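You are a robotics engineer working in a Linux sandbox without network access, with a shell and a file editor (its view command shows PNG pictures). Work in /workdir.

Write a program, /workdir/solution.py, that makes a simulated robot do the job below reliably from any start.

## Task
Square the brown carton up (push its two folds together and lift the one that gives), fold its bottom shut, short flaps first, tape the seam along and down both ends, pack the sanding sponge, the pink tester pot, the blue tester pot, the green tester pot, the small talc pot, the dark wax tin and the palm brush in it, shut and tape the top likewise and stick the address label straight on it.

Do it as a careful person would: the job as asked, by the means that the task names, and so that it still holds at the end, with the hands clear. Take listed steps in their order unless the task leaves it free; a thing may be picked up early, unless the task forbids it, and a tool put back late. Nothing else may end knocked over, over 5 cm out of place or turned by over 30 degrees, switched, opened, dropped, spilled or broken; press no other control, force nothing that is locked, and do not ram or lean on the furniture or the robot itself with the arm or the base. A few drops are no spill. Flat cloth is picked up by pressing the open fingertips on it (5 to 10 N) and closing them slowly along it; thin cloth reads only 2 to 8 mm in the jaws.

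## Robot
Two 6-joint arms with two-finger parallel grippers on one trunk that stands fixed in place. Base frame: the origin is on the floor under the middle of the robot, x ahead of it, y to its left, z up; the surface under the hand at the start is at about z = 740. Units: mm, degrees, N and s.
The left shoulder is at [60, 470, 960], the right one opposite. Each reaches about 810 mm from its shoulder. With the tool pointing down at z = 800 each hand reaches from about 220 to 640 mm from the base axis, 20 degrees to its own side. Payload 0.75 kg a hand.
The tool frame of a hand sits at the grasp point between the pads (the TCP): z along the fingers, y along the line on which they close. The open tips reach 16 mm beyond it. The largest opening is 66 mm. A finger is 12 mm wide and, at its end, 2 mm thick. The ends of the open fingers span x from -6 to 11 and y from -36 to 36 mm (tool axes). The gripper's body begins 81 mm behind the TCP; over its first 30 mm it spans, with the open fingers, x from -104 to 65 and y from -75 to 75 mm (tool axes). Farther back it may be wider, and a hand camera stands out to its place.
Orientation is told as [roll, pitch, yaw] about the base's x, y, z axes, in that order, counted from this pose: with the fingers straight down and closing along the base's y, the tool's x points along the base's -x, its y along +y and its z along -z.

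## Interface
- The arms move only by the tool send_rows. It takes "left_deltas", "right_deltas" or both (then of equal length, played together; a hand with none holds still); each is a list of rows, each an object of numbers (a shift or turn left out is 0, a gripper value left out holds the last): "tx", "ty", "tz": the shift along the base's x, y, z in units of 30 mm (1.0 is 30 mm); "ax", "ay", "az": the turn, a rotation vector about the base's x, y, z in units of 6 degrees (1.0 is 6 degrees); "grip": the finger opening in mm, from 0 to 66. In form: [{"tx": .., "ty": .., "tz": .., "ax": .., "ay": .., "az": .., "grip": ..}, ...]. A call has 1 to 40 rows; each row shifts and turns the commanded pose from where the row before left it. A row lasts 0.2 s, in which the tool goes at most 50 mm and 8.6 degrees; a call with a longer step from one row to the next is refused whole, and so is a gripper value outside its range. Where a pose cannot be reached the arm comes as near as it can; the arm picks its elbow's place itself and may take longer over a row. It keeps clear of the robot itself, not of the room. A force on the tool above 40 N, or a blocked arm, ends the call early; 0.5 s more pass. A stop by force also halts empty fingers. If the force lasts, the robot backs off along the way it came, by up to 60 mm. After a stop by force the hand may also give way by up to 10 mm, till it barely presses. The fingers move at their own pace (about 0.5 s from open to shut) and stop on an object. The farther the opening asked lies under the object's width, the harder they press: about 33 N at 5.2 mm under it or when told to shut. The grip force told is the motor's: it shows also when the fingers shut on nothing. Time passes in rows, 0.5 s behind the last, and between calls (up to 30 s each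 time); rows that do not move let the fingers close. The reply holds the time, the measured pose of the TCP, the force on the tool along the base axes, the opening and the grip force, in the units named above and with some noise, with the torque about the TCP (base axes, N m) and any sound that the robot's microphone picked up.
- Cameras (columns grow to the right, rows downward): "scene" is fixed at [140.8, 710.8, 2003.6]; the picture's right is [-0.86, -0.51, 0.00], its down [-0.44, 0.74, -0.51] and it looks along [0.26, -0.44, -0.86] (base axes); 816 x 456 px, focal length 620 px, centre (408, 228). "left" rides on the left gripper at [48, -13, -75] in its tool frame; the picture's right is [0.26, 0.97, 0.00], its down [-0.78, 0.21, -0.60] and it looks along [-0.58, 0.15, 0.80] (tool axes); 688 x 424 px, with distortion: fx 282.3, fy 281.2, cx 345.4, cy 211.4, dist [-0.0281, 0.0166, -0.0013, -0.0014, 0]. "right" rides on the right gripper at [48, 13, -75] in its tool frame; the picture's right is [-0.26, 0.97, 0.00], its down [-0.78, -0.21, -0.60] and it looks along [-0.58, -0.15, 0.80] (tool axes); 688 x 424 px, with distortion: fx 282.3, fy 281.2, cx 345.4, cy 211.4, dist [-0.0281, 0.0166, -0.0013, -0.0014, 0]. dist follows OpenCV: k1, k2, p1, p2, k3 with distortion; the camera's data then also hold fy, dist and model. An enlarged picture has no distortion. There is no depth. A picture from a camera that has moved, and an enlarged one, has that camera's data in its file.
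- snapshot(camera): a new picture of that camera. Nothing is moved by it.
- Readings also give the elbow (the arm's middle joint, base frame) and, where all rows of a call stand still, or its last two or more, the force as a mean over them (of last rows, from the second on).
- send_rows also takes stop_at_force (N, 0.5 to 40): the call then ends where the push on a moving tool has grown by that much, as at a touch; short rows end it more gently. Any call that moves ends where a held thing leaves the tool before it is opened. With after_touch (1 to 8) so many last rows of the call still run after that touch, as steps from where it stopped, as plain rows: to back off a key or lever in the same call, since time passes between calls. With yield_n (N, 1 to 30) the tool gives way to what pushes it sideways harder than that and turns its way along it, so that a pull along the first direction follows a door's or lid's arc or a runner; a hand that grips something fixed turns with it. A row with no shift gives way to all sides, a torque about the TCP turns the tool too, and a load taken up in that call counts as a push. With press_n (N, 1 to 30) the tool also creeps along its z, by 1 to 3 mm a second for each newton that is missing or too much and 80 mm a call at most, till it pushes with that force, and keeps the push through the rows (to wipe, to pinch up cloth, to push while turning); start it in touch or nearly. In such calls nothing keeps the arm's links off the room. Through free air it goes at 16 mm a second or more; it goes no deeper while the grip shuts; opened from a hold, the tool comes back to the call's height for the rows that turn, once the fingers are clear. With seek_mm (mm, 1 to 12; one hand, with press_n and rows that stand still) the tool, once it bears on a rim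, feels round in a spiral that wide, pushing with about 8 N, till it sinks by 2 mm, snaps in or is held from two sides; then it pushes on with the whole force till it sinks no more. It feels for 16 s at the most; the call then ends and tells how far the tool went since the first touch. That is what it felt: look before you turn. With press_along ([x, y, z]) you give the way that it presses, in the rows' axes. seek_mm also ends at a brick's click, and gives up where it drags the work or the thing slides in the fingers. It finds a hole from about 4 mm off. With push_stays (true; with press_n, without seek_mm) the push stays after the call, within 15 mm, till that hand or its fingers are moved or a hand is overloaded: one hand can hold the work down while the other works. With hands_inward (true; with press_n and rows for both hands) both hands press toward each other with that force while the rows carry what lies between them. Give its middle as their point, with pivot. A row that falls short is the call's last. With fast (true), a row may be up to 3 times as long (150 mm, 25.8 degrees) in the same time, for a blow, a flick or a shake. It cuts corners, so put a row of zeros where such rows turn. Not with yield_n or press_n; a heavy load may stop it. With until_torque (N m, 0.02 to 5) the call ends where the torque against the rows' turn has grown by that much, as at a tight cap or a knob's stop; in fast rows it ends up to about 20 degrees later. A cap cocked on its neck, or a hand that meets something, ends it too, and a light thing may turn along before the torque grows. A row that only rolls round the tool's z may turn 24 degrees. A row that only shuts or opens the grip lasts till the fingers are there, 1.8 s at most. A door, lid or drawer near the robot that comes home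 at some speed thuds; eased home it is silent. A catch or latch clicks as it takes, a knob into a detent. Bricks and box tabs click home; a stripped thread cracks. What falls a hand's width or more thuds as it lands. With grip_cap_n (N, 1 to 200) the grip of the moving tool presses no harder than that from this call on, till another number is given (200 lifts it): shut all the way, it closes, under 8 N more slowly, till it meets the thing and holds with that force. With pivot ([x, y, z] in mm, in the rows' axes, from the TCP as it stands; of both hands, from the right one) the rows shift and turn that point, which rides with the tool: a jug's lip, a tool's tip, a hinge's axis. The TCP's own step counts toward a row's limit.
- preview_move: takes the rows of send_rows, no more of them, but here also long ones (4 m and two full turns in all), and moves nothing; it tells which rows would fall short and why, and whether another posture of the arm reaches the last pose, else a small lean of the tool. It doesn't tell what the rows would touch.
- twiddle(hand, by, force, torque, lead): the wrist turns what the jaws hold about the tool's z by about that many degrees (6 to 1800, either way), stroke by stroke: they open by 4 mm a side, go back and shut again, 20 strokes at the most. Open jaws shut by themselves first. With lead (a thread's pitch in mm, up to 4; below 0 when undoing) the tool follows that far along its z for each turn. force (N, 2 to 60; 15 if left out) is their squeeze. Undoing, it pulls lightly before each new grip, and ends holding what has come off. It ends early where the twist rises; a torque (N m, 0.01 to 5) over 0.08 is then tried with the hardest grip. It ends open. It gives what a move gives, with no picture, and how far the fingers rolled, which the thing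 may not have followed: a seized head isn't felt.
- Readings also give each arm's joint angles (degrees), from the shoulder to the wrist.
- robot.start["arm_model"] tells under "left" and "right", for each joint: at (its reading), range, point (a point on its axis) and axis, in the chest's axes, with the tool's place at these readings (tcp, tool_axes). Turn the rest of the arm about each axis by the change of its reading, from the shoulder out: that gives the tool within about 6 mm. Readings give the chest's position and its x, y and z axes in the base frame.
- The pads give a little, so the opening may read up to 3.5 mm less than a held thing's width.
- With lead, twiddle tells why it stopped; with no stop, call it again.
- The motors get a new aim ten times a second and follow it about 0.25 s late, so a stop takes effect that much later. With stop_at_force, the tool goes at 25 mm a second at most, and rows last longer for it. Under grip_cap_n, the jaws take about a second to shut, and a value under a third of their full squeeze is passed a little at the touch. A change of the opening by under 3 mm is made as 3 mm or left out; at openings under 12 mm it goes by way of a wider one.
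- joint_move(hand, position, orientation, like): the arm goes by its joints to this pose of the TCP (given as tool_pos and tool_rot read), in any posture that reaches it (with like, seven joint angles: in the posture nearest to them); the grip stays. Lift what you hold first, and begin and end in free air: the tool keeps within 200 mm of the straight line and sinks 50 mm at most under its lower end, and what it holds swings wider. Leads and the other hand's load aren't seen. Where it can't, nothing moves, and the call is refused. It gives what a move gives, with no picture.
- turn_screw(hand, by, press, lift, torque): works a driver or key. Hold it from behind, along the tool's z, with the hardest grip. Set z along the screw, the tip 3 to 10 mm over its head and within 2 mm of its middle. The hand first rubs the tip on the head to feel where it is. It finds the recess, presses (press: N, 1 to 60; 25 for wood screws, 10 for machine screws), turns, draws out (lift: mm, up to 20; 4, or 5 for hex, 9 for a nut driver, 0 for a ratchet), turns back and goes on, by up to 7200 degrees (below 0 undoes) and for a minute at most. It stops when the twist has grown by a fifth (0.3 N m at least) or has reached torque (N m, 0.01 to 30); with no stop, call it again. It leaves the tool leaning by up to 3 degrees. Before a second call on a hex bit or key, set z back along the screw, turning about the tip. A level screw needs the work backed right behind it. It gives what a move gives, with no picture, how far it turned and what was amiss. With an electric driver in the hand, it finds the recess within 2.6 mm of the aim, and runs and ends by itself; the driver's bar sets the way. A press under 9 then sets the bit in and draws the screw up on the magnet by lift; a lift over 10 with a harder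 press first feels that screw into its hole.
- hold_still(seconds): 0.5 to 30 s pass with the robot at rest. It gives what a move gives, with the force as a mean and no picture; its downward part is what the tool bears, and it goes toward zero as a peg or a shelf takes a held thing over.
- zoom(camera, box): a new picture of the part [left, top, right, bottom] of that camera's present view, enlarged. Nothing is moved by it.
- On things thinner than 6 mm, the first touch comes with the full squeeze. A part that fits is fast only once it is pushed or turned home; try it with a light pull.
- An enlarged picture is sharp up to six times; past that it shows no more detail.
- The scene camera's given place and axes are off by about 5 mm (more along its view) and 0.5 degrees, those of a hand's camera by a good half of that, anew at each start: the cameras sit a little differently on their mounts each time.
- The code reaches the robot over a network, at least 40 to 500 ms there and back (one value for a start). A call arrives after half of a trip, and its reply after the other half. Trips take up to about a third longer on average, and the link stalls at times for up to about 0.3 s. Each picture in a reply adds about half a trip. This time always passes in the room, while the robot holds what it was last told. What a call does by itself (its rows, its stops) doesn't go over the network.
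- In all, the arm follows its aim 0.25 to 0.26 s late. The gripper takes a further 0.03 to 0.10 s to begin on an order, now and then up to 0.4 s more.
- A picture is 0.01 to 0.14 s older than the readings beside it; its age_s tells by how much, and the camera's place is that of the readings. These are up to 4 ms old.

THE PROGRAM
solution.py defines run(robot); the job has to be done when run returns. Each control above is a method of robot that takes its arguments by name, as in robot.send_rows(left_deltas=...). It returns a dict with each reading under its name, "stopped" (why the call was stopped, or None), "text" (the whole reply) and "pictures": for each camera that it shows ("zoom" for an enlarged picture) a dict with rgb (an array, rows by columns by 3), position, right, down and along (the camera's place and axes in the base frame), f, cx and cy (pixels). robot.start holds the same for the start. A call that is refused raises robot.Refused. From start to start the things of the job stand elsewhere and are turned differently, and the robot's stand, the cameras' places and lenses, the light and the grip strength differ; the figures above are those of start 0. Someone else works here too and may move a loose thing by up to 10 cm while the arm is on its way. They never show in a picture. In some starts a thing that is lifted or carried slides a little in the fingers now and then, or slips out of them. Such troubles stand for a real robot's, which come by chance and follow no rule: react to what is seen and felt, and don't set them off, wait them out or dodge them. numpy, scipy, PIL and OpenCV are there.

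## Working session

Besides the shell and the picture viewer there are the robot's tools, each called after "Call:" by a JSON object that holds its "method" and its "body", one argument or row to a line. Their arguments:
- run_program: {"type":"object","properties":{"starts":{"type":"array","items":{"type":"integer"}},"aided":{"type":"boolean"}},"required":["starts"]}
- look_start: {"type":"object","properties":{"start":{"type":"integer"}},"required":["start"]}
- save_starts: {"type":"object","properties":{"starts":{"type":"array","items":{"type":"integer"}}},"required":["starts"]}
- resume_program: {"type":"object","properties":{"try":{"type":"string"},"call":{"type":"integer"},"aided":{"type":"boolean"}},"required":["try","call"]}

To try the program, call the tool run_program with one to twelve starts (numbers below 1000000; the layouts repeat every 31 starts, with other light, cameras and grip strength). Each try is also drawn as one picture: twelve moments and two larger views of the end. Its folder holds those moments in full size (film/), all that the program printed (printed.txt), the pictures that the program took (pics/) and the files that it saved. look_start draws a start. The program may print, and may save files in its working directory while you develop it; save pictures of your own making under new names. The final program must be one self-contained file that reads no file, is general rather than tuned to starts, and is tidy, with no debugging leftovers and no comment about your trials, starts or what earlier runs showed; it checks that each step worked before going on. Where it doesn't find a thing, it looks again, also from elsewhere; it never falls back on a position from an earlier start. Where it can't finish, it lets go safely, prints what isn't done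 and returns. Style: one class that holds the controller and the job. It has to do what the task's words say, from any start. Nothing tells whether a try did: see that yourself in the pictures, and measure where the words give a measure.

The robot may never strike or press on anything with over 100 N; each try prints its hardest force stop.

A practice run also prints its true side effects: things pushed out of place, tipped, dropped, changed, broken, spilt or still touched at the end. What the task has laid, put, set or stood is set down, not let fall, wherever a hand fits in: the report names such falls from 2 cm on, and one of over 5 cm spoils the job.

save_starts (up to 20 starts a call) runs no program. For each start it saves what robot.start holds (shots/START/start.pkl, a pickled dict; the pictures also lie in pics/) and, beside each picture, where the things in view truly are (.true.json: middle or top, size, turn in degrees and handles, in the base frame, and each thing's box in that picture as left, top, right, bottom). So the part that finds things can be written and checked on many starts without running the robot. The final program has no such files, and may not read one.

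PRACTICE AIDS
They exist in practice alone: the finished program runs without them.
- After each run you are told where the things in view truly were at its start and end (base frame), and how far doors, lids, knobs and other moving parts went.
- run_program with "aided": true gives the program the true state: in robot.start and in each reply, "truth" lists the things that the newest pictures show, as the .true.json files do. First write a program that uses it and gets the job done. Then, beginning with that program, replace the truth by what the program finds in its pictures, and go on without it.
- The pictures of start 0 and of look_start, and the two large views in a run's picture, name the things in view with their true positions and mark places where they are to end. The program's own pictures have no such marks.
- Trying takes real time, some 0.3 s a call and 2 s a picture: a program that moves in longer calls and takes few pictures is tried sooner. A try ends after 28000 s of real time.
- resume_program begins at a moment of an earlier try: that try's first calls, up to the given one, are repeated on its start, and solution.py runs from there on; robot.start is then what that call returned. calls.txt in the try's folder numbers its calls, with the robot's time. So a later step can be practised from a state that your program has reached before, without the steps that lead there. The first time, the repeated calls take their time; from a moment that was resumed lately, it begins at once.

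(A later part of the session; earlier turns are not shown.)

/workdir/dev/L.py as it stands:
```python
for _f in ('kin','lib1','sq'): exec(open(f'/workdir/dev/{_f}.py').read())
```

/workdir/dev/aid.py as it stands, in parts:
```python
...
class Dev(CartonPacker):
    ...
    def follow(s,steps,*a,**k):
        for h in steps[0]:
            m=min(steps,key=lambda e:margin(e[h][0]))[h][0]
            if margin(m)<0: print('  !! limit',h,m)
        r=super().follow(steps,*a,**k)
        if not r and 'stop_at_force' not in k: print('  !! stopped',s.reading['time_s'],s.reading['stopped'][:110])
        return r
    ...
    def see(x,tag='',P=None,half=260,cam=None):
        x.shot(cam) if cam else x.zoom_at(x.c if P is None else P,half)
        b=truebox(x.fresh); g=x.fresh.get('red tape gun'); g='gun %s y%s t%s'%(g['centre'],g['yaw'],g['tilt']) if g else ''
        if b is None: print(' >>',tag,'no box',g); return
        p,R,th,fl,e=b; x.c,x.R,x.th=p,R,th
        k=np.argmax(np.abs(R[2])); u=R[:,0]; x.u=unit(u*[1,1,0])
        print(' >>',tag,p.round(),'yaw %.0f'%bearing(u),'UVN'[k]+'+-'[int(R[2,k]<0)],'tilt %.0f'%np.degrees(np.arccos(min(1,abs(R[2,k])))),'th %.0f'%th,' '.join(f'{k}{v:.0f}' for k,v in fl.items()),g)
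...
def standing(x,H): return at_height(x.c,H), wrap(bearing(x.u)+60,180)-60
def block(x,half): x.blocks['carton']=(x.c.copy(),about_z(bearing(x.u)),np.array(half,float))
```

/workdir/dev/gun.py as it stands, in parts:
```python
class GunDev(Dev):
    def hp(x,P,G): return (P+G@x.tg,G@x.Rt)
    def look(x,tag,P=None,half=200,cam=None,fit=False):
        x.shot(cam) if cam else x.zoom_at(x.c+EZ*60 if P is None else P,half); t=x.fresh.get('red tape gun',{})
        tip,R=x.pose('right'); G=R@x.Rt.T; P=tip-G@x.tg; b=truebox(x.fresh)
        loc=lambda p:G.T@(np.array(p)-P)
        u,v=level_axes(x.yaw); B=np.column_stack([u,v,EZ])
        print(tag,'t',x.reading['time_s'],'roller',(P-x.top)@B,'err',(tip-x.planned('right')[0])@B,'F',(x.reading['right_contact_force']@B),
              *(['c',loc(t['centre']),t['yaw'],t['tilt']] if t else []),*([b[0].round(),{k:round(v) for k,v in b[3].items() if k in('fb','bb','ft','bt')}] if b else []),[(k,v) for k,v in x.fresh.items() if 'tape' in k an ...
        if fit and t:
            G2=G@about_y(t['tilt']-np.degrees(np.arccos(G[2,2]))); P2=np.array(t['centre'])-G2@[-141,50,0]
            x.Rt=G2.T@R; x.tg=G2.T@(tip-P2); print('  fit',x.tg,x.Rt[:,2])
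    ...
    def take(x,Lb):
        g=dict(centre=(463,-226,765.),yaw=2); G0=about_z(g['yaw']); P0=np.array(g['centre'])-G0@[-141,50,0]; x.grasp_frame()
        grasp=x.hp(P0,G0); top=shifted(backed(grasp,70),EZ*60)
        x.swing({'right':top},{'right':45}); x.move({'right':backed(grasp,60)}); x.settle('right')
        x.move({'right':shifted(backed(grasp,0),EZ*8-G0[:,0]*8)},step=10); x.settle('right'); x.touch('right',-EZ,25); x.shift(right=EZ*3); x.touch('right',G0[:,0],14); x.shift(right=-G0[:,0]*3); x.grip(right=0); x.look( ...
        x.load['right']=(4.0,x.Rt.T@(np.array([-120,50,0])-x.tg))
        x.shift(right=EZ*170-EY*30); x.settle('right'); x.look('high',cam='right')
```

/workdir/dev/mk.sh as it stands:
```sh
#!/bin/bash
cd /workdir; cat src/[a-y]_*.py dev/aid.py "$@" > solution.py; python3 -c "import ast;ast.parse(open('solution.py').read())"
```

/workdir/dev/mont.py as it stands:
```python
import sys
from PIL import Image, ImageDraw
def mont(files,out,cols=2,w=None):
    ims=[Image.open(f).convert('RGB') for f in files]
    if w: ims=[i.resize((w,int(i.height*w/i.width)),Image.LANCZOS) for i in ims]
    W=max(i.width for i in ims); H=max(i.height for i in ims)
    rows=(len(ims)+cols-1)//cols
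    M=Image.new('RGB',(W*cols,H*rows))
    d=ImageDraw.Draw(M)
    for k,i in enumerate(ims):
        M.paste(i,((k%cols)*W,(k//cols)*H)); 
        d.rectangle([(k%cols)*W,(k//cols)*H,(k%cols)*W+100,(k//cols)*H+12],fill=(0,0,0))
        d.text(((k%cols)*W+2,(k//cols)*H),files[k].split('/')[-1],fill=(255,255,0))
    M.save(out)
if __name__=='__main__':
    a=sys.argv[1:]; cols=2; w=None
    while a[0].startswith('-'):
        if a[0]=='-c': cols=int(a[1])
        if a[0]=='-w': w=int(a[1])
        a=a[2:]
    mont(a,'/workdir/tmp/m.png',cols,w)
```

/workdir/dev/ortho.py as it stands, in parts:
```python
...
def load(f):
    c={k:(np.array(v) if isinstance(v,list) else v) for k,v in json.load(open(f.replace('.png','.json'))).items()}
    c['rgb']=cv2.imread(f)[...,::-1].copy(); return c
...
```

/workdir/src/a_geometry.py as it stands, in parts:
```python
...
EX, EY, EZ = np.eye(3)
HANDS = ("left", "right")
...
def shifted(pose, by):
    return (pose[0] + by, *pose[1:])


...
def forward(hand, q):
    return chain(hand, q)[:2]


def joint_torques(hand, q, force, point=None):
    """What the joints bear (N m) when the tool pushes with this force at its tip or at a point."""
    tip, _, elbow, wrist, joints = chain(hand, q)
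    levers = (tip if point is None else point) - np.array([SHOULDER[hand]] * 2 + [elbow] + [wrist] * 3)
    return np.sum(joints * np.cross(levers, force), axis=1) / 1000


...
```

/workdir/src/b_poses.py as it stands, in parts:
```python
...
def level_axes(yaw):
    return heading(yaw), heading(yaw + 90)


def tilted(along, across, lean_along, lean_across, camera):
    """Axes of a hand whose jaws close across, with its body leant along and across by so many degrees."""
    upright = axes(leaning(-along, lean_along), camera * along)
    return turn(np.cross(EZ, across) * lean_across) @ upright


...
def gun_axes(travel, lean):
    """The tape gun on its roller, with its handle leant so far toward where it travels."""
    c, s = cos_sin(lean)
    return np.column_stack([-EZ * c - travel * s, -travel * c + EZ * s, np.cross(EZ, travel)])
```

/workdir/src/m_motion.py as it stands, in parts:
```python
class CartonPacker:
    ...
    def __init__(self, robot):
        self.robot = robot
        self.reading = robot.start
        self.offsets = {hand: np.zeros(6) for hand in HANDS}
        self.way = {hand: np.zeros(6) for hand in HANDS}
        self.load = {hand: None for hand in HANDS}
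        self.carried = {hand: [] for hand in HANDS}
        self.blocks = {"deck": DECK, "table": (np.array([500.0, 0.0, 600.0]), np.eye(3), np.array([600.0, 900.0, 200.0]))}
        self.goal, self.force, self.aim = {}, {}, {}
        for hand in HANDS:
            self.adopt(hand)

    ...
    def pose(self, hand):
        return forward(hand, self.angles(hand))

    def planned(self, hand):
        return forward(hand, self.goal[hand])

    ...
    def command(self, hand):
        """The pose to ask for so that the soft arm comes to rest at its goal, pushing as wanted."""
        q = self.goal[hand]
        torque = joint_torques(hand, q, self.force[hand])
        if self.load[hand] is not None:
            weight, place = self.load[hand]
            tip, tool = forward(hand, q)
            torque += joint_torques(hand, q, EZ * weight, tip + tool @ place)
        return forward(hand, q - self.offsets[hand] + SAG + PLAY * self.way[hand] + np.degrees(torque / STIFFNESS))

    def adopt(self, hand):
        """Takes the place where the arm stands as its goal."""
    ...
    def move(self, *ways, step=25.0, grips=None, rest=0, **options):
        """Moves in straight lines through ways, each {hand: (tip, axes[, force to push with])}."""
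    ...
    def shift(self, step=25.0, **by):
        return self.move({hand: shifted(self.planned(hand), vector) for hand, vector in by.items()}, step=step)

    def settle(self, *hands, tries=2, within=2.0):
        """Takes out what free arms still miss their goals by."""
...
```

Call:
{"method": "resume_program", "body": {
  "try": "042_start9",
  "call": 120,
  "aided": true
}}

```text
start 9: the program ran to its end; ended at 291 s after 69 calls; force stops 0; side effects: kit gun is still touched; picture: runs/050_start9/film.png
truly, at the start (base frame, mm): brown carton middle [427.0, 141.0, 742.0], turned -87.0 degrees; sanding sponge middle [427.0, 377.0, 752.0], turned 69.0 degrees; brown carton inside top [377.0, 139.0, 828.0], turned -87.0 degrees; pink tester pot middle [332.0, 340.0, 762.0], turned -96.0 degrees; blue tester pot middle [435.0, 478.0, 762.0], turned 137.0 degrees; green tester pot middle [331.0, 558.0, 762.0], turned 155.0 degrees; small talc pot middle [517.0, 519.0, 762.0], turned -69.0 degrees; dark wax tin middle [302.0, 414.0, 753.0], turned -56.0 degrees; palm brush middle [270.0, 278.0, 761.0], turned 70.0 degrees; address label middle [518.0, -369.0, 815.0], turned -87.0 degrees; brown carton back bottom flap middle [337.0, -34.0, 752.0], turned to 0.0 degrees (shut 90.0, open 0.0); brown carton front bottom flap middle [328.0, 136.0, 742.0], turned to 0.0 degrees (shut 90.0, open 0.0); brown carton left bottom flap middle [330.0, 171.0, 749.0], turned to 0.0 degrees (shut 90.0, open 0.0); brown carton back wall middle [436.0, -28.0, 752.0], turned to 178.0 degrees (shut 90.0, open 0.0); brown carton left wall middle [425.0, 176.0, 749.0], turned to 2.0 degrees (shut 90.0, open 0.0); brown carton back top flap middle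 [534.0, -23.0, 752.0], turned to 0.0 degrees (shut 90.0, open 0.0)
truly, at the end (base frame, mm): brown carton middle [378.0, -69.0, 881.0], turned -31.0 degrees; sanding sponge middle [429.0, 385.0, 752.0], turned 67.0 degrees; brown carton inside top [423.0, 6.0, 931.0], turned -31.0 degrees; pink tester pot middle [332.0, 340.0, 762.0], turned -96.0 degrees; blue tester pot middle [435.0, 478.0, 762.0], turned 137.0 degrees; green tester pot middle [331.0, 558.0, 762.0], turned 155.0 degrees; small talc pot middle [517.0, 519.0, 762.0], turned -69.0 degrees; dark wax tin middle [302.0, 414.0, 753.0], turned -56.0 degrees; palm brush middle [270.0, 278.0, 761.0], turned 70.0 degrees; address label middle [518.0, -369.0, 815.0], turned -87.0 degrees; red tape gun middle [226.0, 4.0, 1126.0], turned -53.0 degrees; brown carton back bottom flap middle [451.0, 40.0, 937.0], turned to 90.3 degrees (shut 90.0, open 0.0); brown carton back wall middle [473.0, 77.0, 881.0], turned to 92.2 degrees (shut 90.0, open 0.0); brown carton left bottom flap middle [358.0, 43.0, 931.0], turned to 92.6 degrees (shut 90.0, open 0.0); brown carton right bottom flap middle [494.0, -36.0, 933.0], turned to 90.7 degrees (shut 90.0, open 0.0); brown carton front bottom flap middle [401.0, -32.0, 937.0], turned to 90.3 degrees (shut 90.0, open 0.0)
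truly, parts that move: brown carton back bottom flap turns from 90 (shut) to 0 (open) degrees: 0 at the start, 0 to 90.3 on the way, 90.3 at the end; brown carton front bottom flap turns from 90 (shut) to 0 (open) degrees: 0 at the start, 0 to 90.4 on the way, 90.3 at the end; brown carton left bottom flap turns from 90 (shut) to 0 (open) degrees: 0 at the start, 0 to 92.9 on the way, 92.6 at the end; brown carton back wall turns from 90 (shut) to 0 (open) degrees: 178 at the start, 92.2 to 178 on the way, 92.2 at the end; brown carton left wall turns from 90 (shut) to 0 (open) degrees: 2 at the start, 2 to 87.8 on the way, 87.8 at the end; brown carton back top flap turns from 90 (shut) to 0 (open) degrees: 0 at the start, 0 to 0 on the way, 0 at the end; brown carton right bottom flap turns from 90 (shut) to 0 (open) degrees: 90.8 at the start, 90.2 to 91 on the way, 90.7 at the end
3] F [  3.8 -11.8  -4.7] c [-133.9   54.8    0.4] -24.0 92 [425.   4. 881.] {'fb': 88, 'bb': 88} []
-118 t 260.0 roller [-140.6   -1.1    8.6] err [-23.9  -1.9  -3.8] F [ 4.  -9.8 -6.1] c [-133.2   55.6   -0.5] -27.0 91 [425.   4. 881.] {'fb': 88, 'bb': 88} []
corner t 265.7 roller [-96.4   9.2  14.6] err [25.1  6.3 33.6] F [  6.2 -11.    2.1] c [-131.5   55.4    0.3] -29.0 92 [425.   4. 881.] {'fb': 88, 'bb': 88} []
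down t 268.4 roller [-91.3  13.2  -4. ] err [24.4  8.  43.1] F [-2.6  4.3  9.4] c [-135.4   60.2    0.2] -29.0 88 [425.   4. 881.] {'fb': 88, 'bb': 88} []
(-134, -64, 35) t 271.6 roller [-93.5  16.5  -1.1] err [19.1  5.4 52.2] F [-8.6  9.  10.5] c [-137.2   62.4    0.4] -27.0 89 [426.   4. 881.] {'fb': 88, 'bb': 88} []
t position: [-0.1, -0.1, 960.0]
chest axes: [[1.0, 0.0, 0.0001], [0.0, 1.0, 0.0], [-0.0001, 0.0, 1.0]]
heard: rip
stops so far: 4, the hardest at 40 N
(-138, -64, 20) t 274.7 roller [-121.7   19.8    5.3] err [-2.3 -0.6 66.4] F [-8.9  5.7 15.5] c [-139.5   63.7   -0.6] -21.0 91 [426.   5. 880.] {'fb': 88, 'bb': 88} []
[-0.2, -0.1, 960.0]
chest axes: [[1.0, 0.0, 0.0002], [0.0, 1.0, 0.0001], [-0.0002, -0.0001, 1.0]]
heard: rip, rip
stops so far: 4, the hardest at 40 N
(-142, -64, 5) t 277.8 roller [-97.4  27.9  14.6] err [30.7  0.7 80.6] F [-2.1  8.  21.4] c [-141.7   63.3    0.4] -18.0 93 [426.   5. 881.] {'fb': 89, 'bb': 88} []
t position: [-0.2, -0.1, 960.0]
chest axes: [[1.0, 0.0, 0.0002], [0.0, 1.0, 0.0], [-0.0002, 0.0, 1.0]]
heard: rip
stops so far: 4, the hardest at 40 N
(-150, -75, 0) t 279.8 roller [-101.4   33.9   13. ] err [29.3  2.3 91.5] F [ 0.5  9.8 27.2] c [-143.6   63.4    2.1] -16.0 93 [426.   5. 881.] {'fb': 90, 'bb': 90} []

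(-175, -80, 0) t 282.3 roller [-120.5   35.6    9.8] err [30.1  3.8 93.5] F [  7.  -15.7  19.1] c [-145.5   65.     3.1] -22.0 90 [426.   5. 881.] {'fb': 90, 'bb': 90} []
ion: [-0.2, -0.2, 960.0]
chest axes: [[1.0, 0.0, 0.0003], [0.0, 1.0, 0.0001], [-0.0003, -0.0001, 1.0]]
heard: rip
stops so far: 4, the hardest at 40 N
(-200, -40, 10) t 286.6 roller [-199.     8.2  -15.3] err [-2.2  0.9 25.4] F [  6.  -14.2  -9.1] c [-136.6   55.2    4.9] -52.0 87 [426.   4. 881.] {'fb': 90, 'bb': 90} []
est position: [-0.0, -0.1, 960.0]
chest axes: [[1.0, 0.0, 0.0], [0.0, 1.0, 0.0], [0.0, 0.0, 1.0]]
heard: rip, rip
stops so far: 4, the hardest at 40 N
end t 290.3 roller [-199.   -91.4   41.9] err [-2.2  2.2 22.6] F [-5.8 12.6  0.8] c [-136.2   55.9    6. ] -53.0 87 [426.   4. 881.] {'fb': 90, 'bb': 90} []
```

```bash
cd /workdir && head -18 runs/050_start9/printed.txt | cut -c1-215; python3 dev/mont.py -c 4 -w 480 $(ls runs/050_start9/pics/*.png | tail -16)
```

```text
 >> start [425.   4. 881.] yaw -31 V- tilt 0 th 88 fb90 bb88 lb93 rb91 
gripped t 214.9 roller [ 288.9 -146.5 -175.1] err [-2.9 -4.8 -2.7] F [ 1.8  5.6 -0.8] c [-130.7   45.4    4.3] 2.0 0 [425.   3. 881.] {'fb': 90, 'bb': 87} []
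high t 218.9 roller [ 307.7 -168.6   -0.2] err [ 0.1 -0.2  0.9] F [-2.7 -7.3 -2.6] c [-133.7   42.5   -2.7] 0.0 4 [425.   3. 881.] {'fb': 89, 'bb': 86} []
upright t 226.7 roller [170.7   1.3 -55.7] err [ 1.6  2.  -0.8] F [3.  4.6 0.2] c [-143.5   48.8   -3.3] -15.0 92 [425.   3. 881.] {'fb': 88, 'bb': 85} []
  fit [-176.7   31.2  -22.1] [ 0.7  0.  -0.7]
press t 232.1 roller [139.8   6.  -45.6] err [-2.9  2.5 16.6] F [ 9.5 13.5 -3.5] c [-139.8   51.1    0.2] -22.0 91 [425.   3. 881.] {'fb': 88, 'bb': 84} []
edge t 236.2 roller [114.8   6.6  40.1] err [ 0.5  2.7 14.5] F [ 7.5 23.6  7.3] c [-136.9   51.1    0. ] -10.0 94 [425.   3. 881.] {'fb': 87, 'bb': 84} []
top t 239.3 roller [77.3  6.1 19.1] err [-10.8   4.9   7.2] F [3.8 9.8 4. ] c [-135.7   51.2    0.3] -15.0 92 [425.   4. 881.] {'fb': 88, 'bb': 88} []
50 t 241.6 roller [39.9  5.  19.1] err [-13.1   4.2   7.2] F [ 3.8 15.2  8.5] c [-135.5   52.6    0.2] -16.0 92 [425.   4. 881.] {'fb': 88, 'bb': 88} []
 t 241.6 roller [39.9  5.  19.1] err [-13.1   4.2   7.2] F [ 3.8 15.2  8.5] c [-135.5   52.6    0.2] -16.0 92 [425.   4. 881.] {'fb': 88, 'bb': 88} []
free t 246.9 roller [38.2  4.7 19. ] err [-14.    3.7   7.1] F [1.5 9.9 4.5] c [-135.6   53.     0.1] -16.0 92 [425.   3. 881.] {'fb': 88, 'bb': 88} []
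side t 249.8 roller [38.1  4.5 19. ] err [-14.2   3.5   7.1] F [1.6 7.8 3.8] c [-135.7   52.2    0.4] -16.0 92 [425.   4. 881.] {'fb': 88, 'bb': 88} []
0 t 252.9 roller [-13.1   6.   19.3] err [-15.8   3.4   7.3] F [ 1.  10.2  5.5] c [-135.3   53.6    0.1] -19.0 93 [425.   4. 881.] {'fb': 88, 'bb': 88} []
-60 t 256.3 roller [-69.    2.1  19.4] err [-14.5   0.9   6.3] F [  3.8 -11.8  -4.7] c [-133.9   54.8    0.4] -24.0 92 [425.   4. 881.] {'fb': 88, 'bb': 88} []
-118 t 260.0 roller [-140.6   -1.1    8.6] err [-23.9  -1.9  -3.8] F [ 4.  -9.8 -6.1] c [-133.2   55.6   -0.5] -27.0 91 [425.   4. 881.] {'fb': 88, 'bb': 88} []
corner t 265.7 roller [-96.4   9.2  14.6] err [25.1  6.3 33.6] F [  6.2 -11.    2.1] c [-131.5   55.4    0.3] -29.0 92 [425.   4. 881.] {'fb': 88, 'bb': 88} []
down t 268.4 roller [-91.3  13.2  -4. ] err [24.4  8.  43.1] F [-2.6  4.3  9.4] c [-135.4   60.2    0.2] -29.0 88 [425.   4. 881.] {'fb': 88, 'bb': 88} []
(-134, -64, 35) t 271.6 roller [-93.5  16.5  -1.1] err [19.1  5.4 52.2] F [-8.6  9.  10.5] c [-137.2   62.4    0.4] -27.0 89 [426.   4. 881.] {'fb': 88, 'bb': 88} []
```

View /workdir/tmp/m.png

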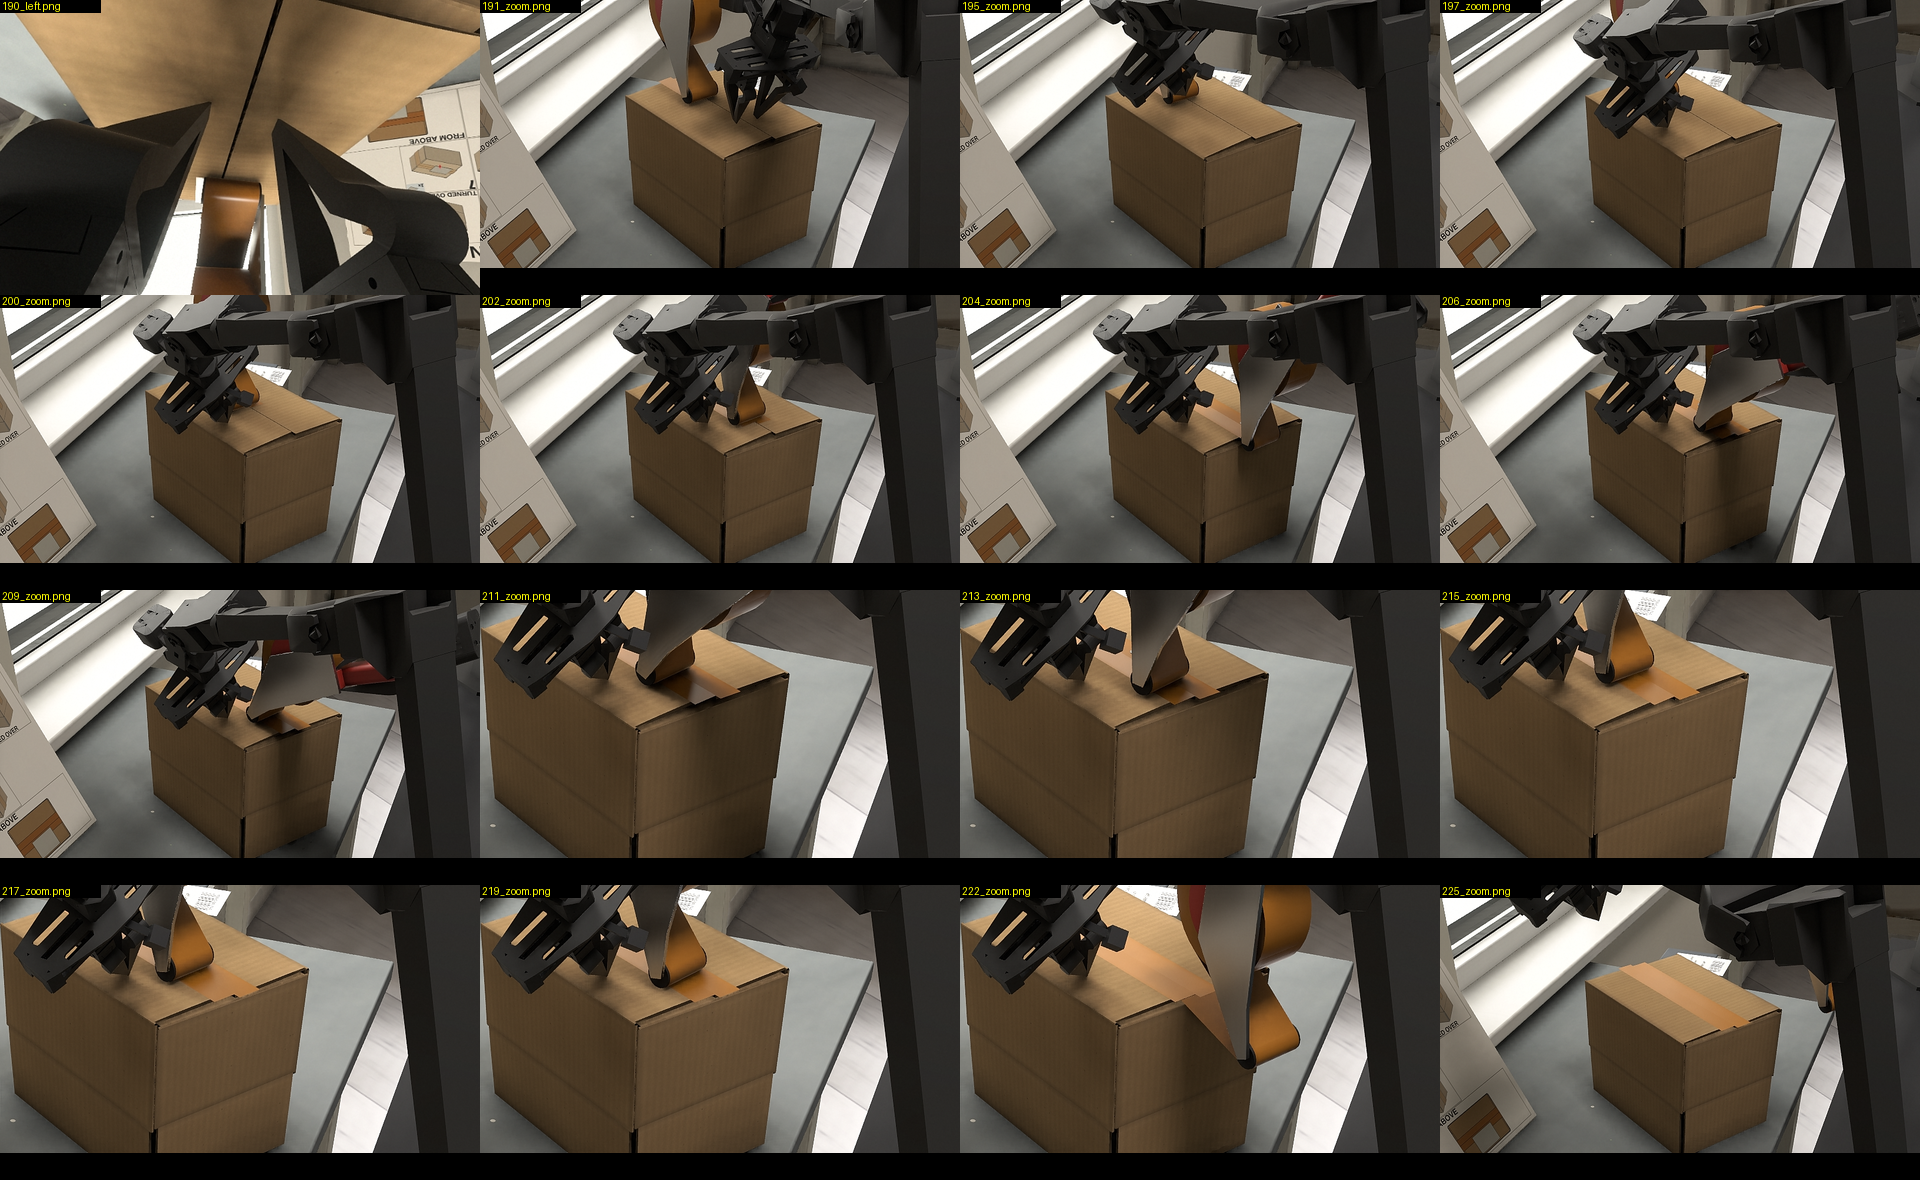

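```bash
cd /workdir; cat dev/cal2.py | cut -c1-220; tail -n 22 runs/034_start9/solution.py | cut -c1-220; timeout 300 python3 dev/cal2.py 2>&1 | tail -30 | cut -c1-200
```

```text
exec(open('dev/L.py').read())
from scipy.optimize import least_squares
np.set_printoptions(precision=2,suppress=True)
def camR(c): 
    M=np.array([c['right'],c['down'],c['along']]).T; U,_,V=np.linalg.svd(M); return U@V
def proj(c,P,p,R):
    d=(P-p)@R; x,y=d[:,0]/d[:,2],d[:,1]/d[:,2]; k1,k2,p1,p2,k3=c.get('dist',[0]*5); r=x*x+y*y; g=1+k1*r+k2*r*r+k3*r**3
    return np.c_[c['cx']+c['f']*(x*g+2*p1*x*y+p2*(r+2*x*x)),c['cy']+c.get('fy',c['f'])*(y*g+p1*(r+2*y*y)+2*p2*x*y)]
th=np.linspace(0,2*np.pi,24,endpoint=False)
def pts(t):
    n=t['name']
    if 'size' not in t or 'centre' not in t or 'box' not in t: return None
    c=np.array(t['centre']); s=np.array(t['size'])/2
    if 'pot' in n or 'tin' in n: return np.array([c+[s[0]*np.cos(a),s[0]*np.sin(a),z*s[2]] for a in th for z in(-1,1)])
    if n in('brown carton','sanding sponge','address label'): return np.array([c+rz(t['yaw'])@(s*[a,b,z]) for a in(-1,1) for b in(-1,1) for z in(-1,1)])
def plates(T,S):
    i=pickle.load(open(f'runs/034_start{S}/cal.pkl','rb'))[-1]['truth']['brown carton inside']; out={}
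    for n,t in T.items():
        if 'now' in t and n.startswith('brown') and 'box' in t:
            w=240 if ('front' in n or 'back' in n) else 170; l=85 if 'flap' in n else 111
            out[n]=np.array([np.array(t['centre'])+rz(i['yaw'])@(np.array([w/2-(2 if 'flap' in n else 0),l/2,1.8])*[a,b,z]) for a in(-1,1) for b in(-1,1) for z in(-1,1)])
    return out
def fk2(h,q,x,g):
    s=SIDE[h]; q=q+x[:6]+x[6:12]*g
    A=rotv([x[15],x[16],0])@rz(s*q[0]); e=SH[h]+x[12:15]+A@ry(q[1]+OFF)[:,2]*L1
    B=A@ry(q[1]+q[2]); w=e+B[:,2]*L2
    R=B@rz(s*q[3])@ry(q[4])@rz(s*q[5]); return w+R[:,2]*L3,R
def grav(h,q):
    p,R,e,w,J=fk(h,q,True); s=SIDE[h]
    m=[((SH[h]+e)/2,1.0,1),((e+w)/2,1.0,2),(w+R[:,2]*90,1.0,5)]; pt=[SH[h],SH[h],e,w,w,w]
    return np.array([sum(J[3:,j]@np.cross(c-pt[j],[0,0,-k*9.8])/1000 for c,k,n in m if j<=n) for j in range(6)])
for S in (9,3):
    log=pickle.load(open(f'runs/034_start{S}/cal.pkl','rb'))
    for h in HANDS:
        D=[]; A=[l for l in log if l['h']==h]
        for k,l in enumerate(A):
            if not l['pic']: continue
            c=l['pic']; P={n:pts(t) for n,t in l['truth'].items()}; P.update(plates(l['truth'],S)); O=[]
            for n,p in P.items():
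                if p is None: continue
                b=np.array(l['truth'][n]['box'],float)
                if b[:2].min()>-40 and b[2]<730 and b[3]<465: O.append((p,b))
            p0,Ra=fk(h,l['q']); mount=(Ra.T@(c['position']-p0),Ra.T@camR(c))
            if len(O)>=2: D.append((c,O,l['q'],mount,grav(h,l['q']),np.sign(l['q']-A[k-1]['q'])))
        def resid(x,mode):
            r=[]
            for c,O,q,m,g,sg in D:
                p,R=fk2(h,q+x[23:29]*sg+x[29:35]*np.tanh(g/0.1),x,g); cp=p+R@(m[0]+x[17:20]); cR=R@rotv(x[20:23])@m[1]
                for P,b in O: uv=proj(c,P,cp,cR); r+=list(np.r_[uv.min(0),uv.max(0)]-b)
            return np.array(r)
        for mode in ('off','off+comp','all'):
            sd=np.r_[[3]*6,[1e-4 if mode=='off' else 1]*6,[2 if mode=='all' else 1e-3]*3,[.5 if mode=='all' else 1e-3]*2,[3]*3,[.4]*3,[1 if mode=='all' else 1e-4]*12]
            o=least_squares(lambda z:np.r_[resid(z*sd,mode),z],np.zeros(35),loss='soft_l1',f_scale=1,max_nfev=15); x=o.x*sd; r=resid(x,mode)
            print(S,h,mode,len(D),'r0 %.1f'%np.median(np.abs(resid(x*0,0))),'med %.2f p90 %.2f'%(np.median(np.abs(r)),np.percentile(np.abs(r),90)),'off',x[:6],'comp',x[6:12],'cam',x[17:23])
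        print('    base',x[12:17],'lash',x[23:29],'glash',x[29:35])
        print('    tip err',np.array([fk2(h,d[2],x,d[4])[0]-fk(h,d[2])[0] for d in D])[:6].round().tolist())
    x.by(left=[0,0,-14],step=4); x.by(right=u*60+EZ*80); see(x,'held'); rep(x,'')
QS={'left': [[20, 4, 105, 39, 82, 58], [37, 15, 85, 10, 107, -50], [70, -15, 128, -60, 65, -34], [47, 6, 110, -30, 69, -11], [72, 8, 113, -54, 106, -35], [46, 14, 103, 31, 43, 96], [2, -3, 115, 61, 61, 85], [44, -6, 139,
def run(robot):
    x=X(robot); x.verbose=False; rng=np.random.default_rng(3); log=[]
    park={h:(np.array([330,-SIDE[h]*560,1050.]),R0) for h in HANDS}
    for h in HANDS:
        x.last=robot.joint_move(hand=h,position=[float(v) for v in park[h][0]],orientation=[0,0,0]); x.cmd[h]=park[h]
    def rec(h,pic=None):
        r=x.last; log.append(dict(h=h,cmd=x.cmd[h],q=x.q(h),F=r[h+'_contact_force'],M=r[h+'_wrist_torque'],pose=x.pose(h),t=r['time_s'],pic=pic,truth=x.fresh if pic else None,stop=r['stopped']))
    for h in HANDS:
        for q in QS[h]:
            q=np.array(q,float); q0=ik(h,*x.cmd[h],near=x.q(h))
            m=int(np.abs(q-q0).max()/6)+1
            x.path([{h:fk(h,q0+(q-q0)*i/m)} for i in range(1,m+1)],step=45,astep=8.4); rec(h)
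            for k in range(2):
                q=q+rng.choice([-1,1],6)*rng.uniform(1,5,6)
                x.path([{h:fk(h,q)}],step=15,astep=3)
                if k==0: rec(h)
            rec(h,x.snap(h))
        swing(x,{h:park[h]})
    log.append(dict(h='scene',pic=x.snap('scene'),truth=x.fresh))
    pickle.dump(log,open('cal.pkl','wb'))
numpy/_core/fromnumeric.py:3860: RuntimeWarning: Mean of empty slice.
  return _methods._mean(a, axis=axis, dtype=dtype,
numpy/_core/_methods.py:144: RuntimeWarning: invalid value encountered in scalar divide
  ret = ret.dtype.type(ret / rcount)
Traceback (most recent call last):
  File "/workdir/dev/cal2.py", line 54, in <module>
    print(S,h,mode,len(D),'r0 %.1f'%np.median(np.abs(resid(x*0,0))),'med %.2f p90 %.2f'%(np.median(np.abs(r)),np.percentile(np.abs(r),90)),'off',x[:6],'comp',x[6:12],'cam',x[17:23])
                                                                                                              ~~~~~~~~~~~~~^^^^^^^^^^^^^^
IndexError: index -1 is out of bounds for axis 0 with size 0
```

```bash
cd /workdir && python3 - <<'E'
s=open('src/m_motion.py').read()
s=s.replace("""        self.carried = {hand: [] for hand in HANDS}
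""","""        self.lever = {hand: np.zeros(3) for hand in HANDS}
        self.carried = {hand: [] for hand in HANDS}
""")
s=s.replace("""        torque = joint_torques(hand, q, self.force[hand])
        if self.load[hand] is not None:
            weight, place = self.load[hand]
            tip, tool = forward(hand, q)
""","""        tip, tool = forward(hand, q)
        torque = joint_torques(hand, q, self.force[hand], tip + tool @ self.lever[hand])
        if self.load[hand] is not None:
            weight, place = self.load[hand]
""")
open('src/m_motion.py','w').write(s)
s=open('dev/aid.py').read()
s=s.replace("        if not r and 'stop_at_force'","        for l in s.reading.get('text','').split('\\n'):\n            if l.startswith('heard'): print('  ~',s.reading['time_s'],l)\n        if not r and 'stop_at_force'")
open('dev/aid.py','w').write(s)
s=open('dev/gun.py').read()
s=s.replace("""*(['c',loc(t['centre']),t['yaw'],t['tilt']] if t else []),*([b[0].round(),{k:round(v) for k,v in b[3].items() if k in('fb','bb','ft','bt')}] if b else []),[(k,v) for k,v in x.fresh.items() if 'tape' in k and 'gun' not in k])""","""*(['c',loc(t['centre'])] if t else []),*([b[0].round(),*[round(v) for k,v in b[3].items() if k in('fb','bb','ft','bt')]] if b else []))""")
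open('dev/gun.py','w').write(s)
E
cat > dev/e.py <<'E'
def run(robot):
    x=GunDev(robot,1500); x.see('start'); print(list(x.reading))
    x.force['left']=-24*EZ; x.aim['left']=x.command('left')
    x.top,x.yaw=standing(x,940.); u,v=level_axes(x.yaw); s=-u
    block(x,(125,90,100)); x.blocks['carton'][0][2]=840; x.take(0); x.tg=np.array([-180,30,-24.])
    def at(a,dz,lam,F=(0,0)): return {'right':(*x.hp(x.top+u*a+EZ*dz,gun_axes(s,lam)),u*F[0]+EZ*F[1])}
    def roller():
        tip,R=x.pose('right'); P=tip-R@x.Rt.T@x.tg-x.top; return P@u,P[2]
    a=at(170,-55,10)['right']; b=shifted(a,-v*130+EZ*30); x.move({'right':b},{'right':a}); x.settle('right'); x.look('upright',x.top+u*175+EZ*50,fit=True)
    x.lever['right']=-x.Rt.T@x.tg
    x.move(at(155,-66,10)); x.settle('right'); x.move(at(134,-66,10),at(134,-66,10,(-4,0)),step=6,rest=3); x.look('press')
    x.move(at(134,-30,10,(-4,0)),at(134,0,10,(-3,0)),at(131,14,10,(-1,0)),at(122,24,10),at(114,24,10),step=6); x.look('edge',cam='left')
    x.move(at(112,14,10,(0,-10)),at(85,12,10,(-1,-10)),step=6,rest=2); x.look('top',cam='left')
    x.move(at(50,12,10,(-1,-10)),step=8,rest=2); x.look('50',cam='left')
    L=(x.top+60*v-30*u,tilted(-u,v,20,35,1))
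    x.move({'left':x.planned('left')}); x.shift(left=EZ*25); x.move({'left':shifted(L,EZ*20)},grips={'left':0})
    x.move({'left':L},{'left':(*L,-EZ*15)},step=6,rest=2)
    x.move(at(0,12,20,(-1,-9)),at(-90,12,50,(-1,-8)),step=8,rest=2); x.look(-90)
    z0=roller()[1]
    for a in range(-95,-160,-4):
        x.move(at(a,12,50,(-1,-7)),step=8); print(a,np.round(roller(),1))
        if roller()[1]<z0-5: break
    x.look('corner',x.top-u*130-EZ*30,120); w=roller()[0]-3
    x.move(at(w-2,-4,50),at(w,-14,50,(2,0)),at(w,-25,50,(4,0)),step=4,rest=2); x.look('below',x.top-u*130-EZ*30,120)
    x.move(at(w,-68,50,(4,0)),step=5,rest=2); x.look('down',x.top-u*130-EZ*30,120)
    for a,dz,lam,F in ((0,-68,40,(4,0)),(-2,-68,30,(4,0)),(-6,-68,20,(4,0)),(-10,-68,10,(4,0)),(-12,-80,10,(3,0)),(-50,-80,10,(0,0)),(-70,-20,10,(0,0))):
        x.move(at(w+a,dz,lam,F),step=5,rest=2); x.look((a,dz,lam),x.top-u*130-EZ*30,120)
    x.move({'left':x.planned('left')}); x.shift(left=EZ*120+v*100,right=EZ*60-v*150); x.look('end')
E
dev/mk.sh dev/gun.py dev/e.py
```

```text
(no output)
```

Call:
{"method": "resume_program", "body": {
  "try": "042_start9",
  "call": 120,
  "aided": true
}}

```text
start 9: the program ran to its end; ended at 291 s after 71 calls; force stops 1, the hardest at 40 N; side effects: kit gun is still touched; picture: runs/051_start9/film.png
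truly, at the start (base frame, mm): brown carton middle [427.0, 141.0, 742.0], turned -87.0 degrees; sanding sponge middle [427.0, 377.0, 752.0], turned 69.0 degrees; brown carton inside top [377.0, 139.0, 828.0], turned -87.0 degrees; pink tester pot middle [332.0, 340.0, 762.0], turned -96.0 degrees; blue tester pot middle [435.0, 478.0, 762.0], turned 137.0 degrees; green tester pot middle [331.0, 558.0, 762.0], turned 155.0 degrees; small talc pot middle [517.0, 519.0, 762.0], turned -69.0 degrees; dark wax tin middle [302.0, 414.0, 753.0], turned -56.0 degrees; palm brush middle [270.0, 278.0, 761.0], turned 70.0 degrees; address label middle [518.0, -369.0, 815.0], turned -87.0 degrees; brown carton back bottom flap middle [337.0, -34.0, 752.0], turned to 0.0 degrees (shut 90.0, open 0.0); brown carton front bottom flap middle [328.0, 136.0, 742.0], turned to 0.0 degrees (shut 90.0, open 0.0); brown carton left bottom flap middle [330.0, 171.0, 749.0], turned to 0.0 degrees (shut 90.0, open 0.0); brown carton back wall middle [436.0, -28.0, 752.0], turned to 178.0 degrees (shut 90.0, open 0.0); brown carton left wall middle [425.0, 176.0, 749.0], turned to 2.0 degrees (shut 90.0, open 0.0); brown carton back top flap middle [534.0, -23.0, 752.0], turned to 0.0 degrees (shut 90.0, open 0.0)
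truly, at the end (base frame, mm): brown carton middle [430.0, -103.0, 881.0], turned -31.0 degrees; sanding sponge middle [429.0, 385.0, 752.0], turned 67.0 degrees; brown carton inside top [475.0, -29.0, 931.0], turned -31.0 degrees; pink tester pot middle [332.0, 340.0, 762.0], turned -96.0 degrees; blue tester pot middle [435.0, 478.0, 762.0], turned 137.0 degrees; green tester pot middle [331.0, 558.0, 762.0], turned 155.0 degrees; small talc pot middle [517.0, 519.0, 762.0], turned -69.0 degrees; dark wax tin middle [302.0, 414.0, 753.0], turned -56.0 degrees; palm brush middle [270.0, 278.0, 761.0], turned 70.0 degrees; address label middle [518.0, -369.0, 815.0], turned -87.0 degrees; red tape gun middle [184.0, -28.0, 1123.0], turned -33.0 degrees; brown carton back bottom flap middle [503.0, 5.0, 937.0], turned to 90.1 degrees (shut 90.0, open 0.0); brown carton left bottom flap middle [409.0, 9.0, 932.0], turned to 91.9 degrees (shut 90.0, open 0.0); brown carton back wall middle [525.0, 43.0, 881.0], turned to 92.2 degrees (shut 90.0, open 0.0); brown carton front bottom flap middle [453.0, -66.0, 937.0], turned to 90.1 degrees (shut 90.0, open 0.0); brown carton left wall middle [373.0, 32.0, 881.0], turned to 87.8 degrees (shut 90.0, open 0.0)
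truly, parts that move: brown carton back bottom flap turns from 90 (shut) to 0 (open) degrees: 0 at the start, 0 to 90.3 on the way, 90.1 at the end; brown carton front bottom flap turns from 90 (shut) to 0 (open) degrees: 0 at the start, 0 to 90.4 on the way, 90.1 at the end; brown carton left bottom flap turns from 90 (shut) to 0 (open) degrees: 0 at the start, 0 to 92.9 on the way, 91.9 at the end; brown carton back wall turns from 90 (shut) to 0 (open) degrees: 178 at the start, 92.2 to 178 on the way, 92.2 at the end; brown carton left wall turns from 90 (shut) to 0 (open) degrees: 2 at the start, 2 to 87.8 on the way, 87.8 at the end; brown carton back top flap turns from 90 (shut) to 0 (open) degrees: 0 at the start, 0 to 0 on the way, 0 at the end; brown carton right bottom flap turns from 90 (shut) to 0 (open) degrees: 90.8 at the start, 90.8 to 91 on the way, 91 at the end
3] c [-140.3   51.6    1.5] [425.   3. 881.] 87 84
  ~ 236.0 heard: snap, rip, rip
top t 236.0 roller [87.1 -0.9 10.7] err [ 1.9 -1.1 -1.3] F [ 5.7 14.3 12. ] c [-140.5   50.9    1. ] [425.   3. 881.] 90 90
  ~ 238.2 heard: rip
50 t 238.2 roller [53.3 -1.9 10.8] err [ 2.3 -2.3 -1.2] F [ 3.1 10.6  9.3] c [-140.2   51.6    0.4] [425.   3. 881.] 90 90
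  ~ 253.9 heard: rip, rip, rip, rip
-90 t 253.9 roller [-90.5  -4.2   8.6] err [-2.8 -2.5 -5.7] F [  8.5 -13.   -2.1] c [-137.2   53.8    0.5] [425.   4. 881.] 90 90
  ~ 255.0 heard: rip
-95 [-94.8   8.6]
-99 [-99.4   8.7]
-103 [-103.8    8.8]
-107 [-106.8    8.8]
  ~ 258.4 heard: rip
-111 [-111.6    8.7]
-115 [-114.7    8.8]
-119 [-119.5    8.9]
-123 [-125.2    8.7]
-127 [-127.7    9.1]
-131 [-145.6   -3.9]
corner t 262.7 roller [-145.6   -5.5   -3.9] err [-10.1  -4.3 -12.4] F [ 7.3 -9.8 -6.7] c [-136.3   52.2   -0. ] [425.   4. 881.] 90 90
  !! limit right [ 93.2  54.4  18.6 -58.5  83.4   7.1]
  !! stopped 265.9 stopped in row 12 (right hand): the force on the tool passed its limit at 40 N (the readings are from after th
below t 265.9 roller [-142.5   -3.   -44.1] err [0. 0. 0.] F [-6.8  8.3 -0.7] c [-135.8   53.3   -0.1] [425.   3. 881.] 90 90
down t 268.2 roller [-132.7   -1.6  -82. ] err [ 13.    4.9 -17.9] F [-10.8  16.2  -5.7] c [-135.8   54.4   -0. ] [432.  -0. 881.] 90 90
(0, -68, 40) t 270.9 roller [-128.1   -0.4  -78.4] err [ 15.9   5.7 -14.2] F [-12.1  19.8  -3.3] c [-136.8   54.9   -0.1] [439.  -5. 881.] 90 90
(-2, -68, 30) t 273.3 roller [-128.2   -1.9  -77.7] err [ 16.4   3.9 -12.9] F [-9.5 15.2 -3. ] c [-138.1   56.1   -0.2] [450. -13. 881.] 90 90
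(-6, -68, 20) t 275.8 roller [-130.4   -0.2  -77.2] err [ 17.3   4.2 -11.3] F [-6.1 14.1 -3.1] c [-138.5   55.7   -0.6] [463. -21. 881.] 90 90
  ~ 278.3 heard: snap
(-10, -68, 10) t 278.3 roller [-137.9    0.6  -76.6] err [13.5  3.3 -9.2] F [-5.4 18.1 -0.1] c [-140.    55.5    0.1] [474. -28. 881.] 90 90
(-12, -80, 10) t 280.1 roller [-141.1    1.6  -83.8] err [13.7  2.9 -4.1] F [-2.6  9.2  0.2] c [-140.4   55.4    0.1] [477. -30. 881.] 90 90
(-50, -80, 10) t 283.0 roller [-199.1   -2.   -85.3] err [-2.4  0.  -5.6] F [  4.9 -13.3  -8.1] c [-140.5   55.5   -0.2] [477. -30. 881.] 90 90
(-70, -20, 10) t 286.9 roller [-219.6   -3.5  -25. ] err [-3.  -0.8 -5.3] F [  6.5 -16.4 -11.4] c [-140.1   55.9    0.5] [477. -30. 881.] 90 90
end t 290.7 roller [-220.7 -152.6   34.6] err [-3.7 -0.2 -5.7] F [-5.1 10.7 -1.1] c [-140.4   56.8    0.7] [477. -30. 881.] 90 90
```

```bash
cd /workdir && head -12 runs/051_start9/printed.txt | cut -c1-330; python3 dev/mont.py -c 4 -w 480 $(ls runs/051_start9/pics/*.png | tail -12)
```

```text
 >> start [425.   4. 881.] yaw -31 V- tilt 0 th 88 fb90 bb88 lb93 rb91 
['stopped', 'text', 'time_s', 'left_tool_pos', 'left_tool_rot', 'left_contact_force', 'left_wrist_torque', 'left_finger_gap', 'left_gripper_force', 'left_joint angles', 'left_elbow', 'right_tool_pos', 'right_tool_rot', 'right_contact_force', 'right_wrist_torque', 'right_finger_gap', 'right_gripper_force', 'right_joint angles', '
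gripped t 212.1 roller [ 290.  -151.8 -177.2] err [-5.1 -4.2 -1.7] F [ 0.7  2.7 -0.6] c [-129.2   45.5    5.5] [425.   3. 881.] 90 87
high t 216.1 roller [ 311.6 -175.8   -4.8] err [0.1 0.  0.4] F [-3.1 -7.2 -3.3] c [-133.    42.5   -1.8] [425.   3. 881.] 89 86
upright t 223.0 roller [169.3   0.3 -54.4] err [-0.2  0.7  0.6] F [ -7.1 -14.8  -8.3] c [-141.    49.5   -5.2] [425.   3. 881.] 88 85
  fit [-177.7   30.5  -22.9] [ 0.7  0.  -0.7]
press t 228.2 roller [139.2  -4.1 -72.7] err [ 4.1 -1.5 -7. ] F [ 9.9 14.5 -3.1] c [-140.9   50.5   -0.1] [425.   3. 881.] 88 85
  ~ 233.1 heard: rip
edge t 233.1 roller [116.8  -1.7  19. ] err [ 3.8  0.  -5.2] F [ 8.2 22.2  7.3] c [-140.3   51.6    1.5] [425.   3. 881.] 87 84
  ~ 236.0 heard: snap, rip, rip
top t 236.0 roller [87.1 -0.9 10.7] err [ 1.9 -1.1 -1.3] F [ 5.7 14.3 12. ] c [-140.5   50.9    1. ] [425.   3. 881.] 90 90
  ~ 238.2 heard: rip
```

View /workdir/tmp/m.png

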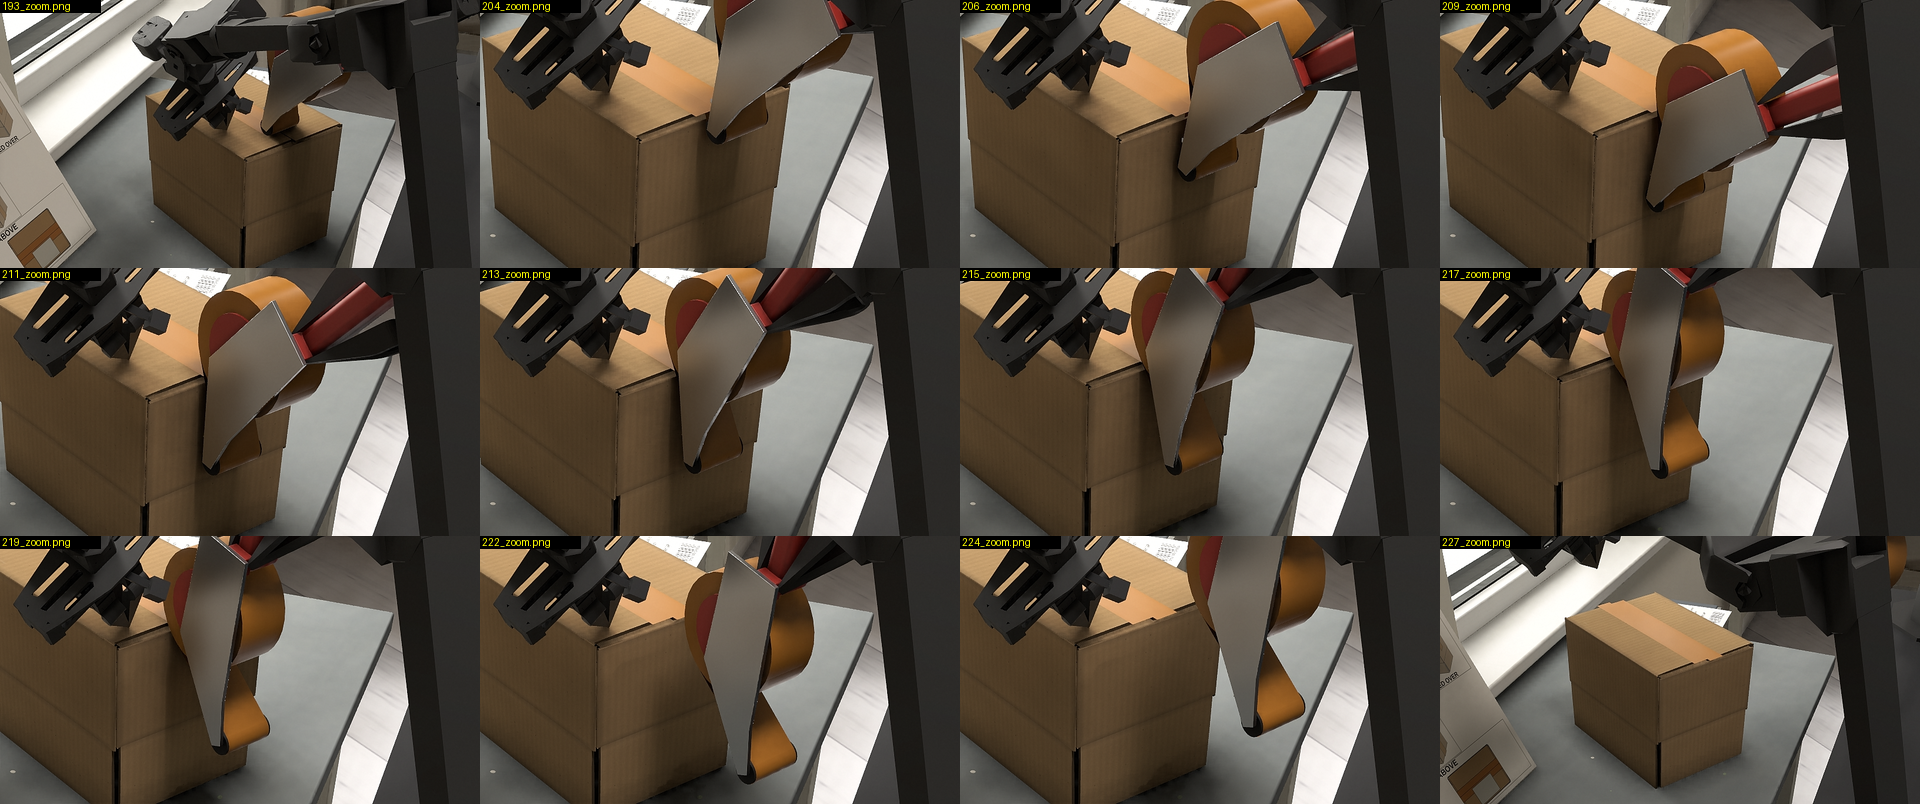

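```bash
cd /workdir && python3 dev/mont.py -c 2 -w 816 runs/051_start9/pics/{204,209,215,217}_zoom.png; python3 -c "
import json;print({k:(v if k!='rgb' else 0) for k,v in json.load(open('runs/051_start9/pics/215_zoom.json')).items()})"
```

```text
{'position': [97.6, 932.3, 1422.3], 'right': [-0.9289, -0.3704, 0.0], 'down': [-0.24, 0.6019, -0.7617], 'along': [0.2821, -0.7075, -0.648], 'f': 1891.9, 'cx': 185.0, 'cy': 569.2, 'age_s': 0.032}
```

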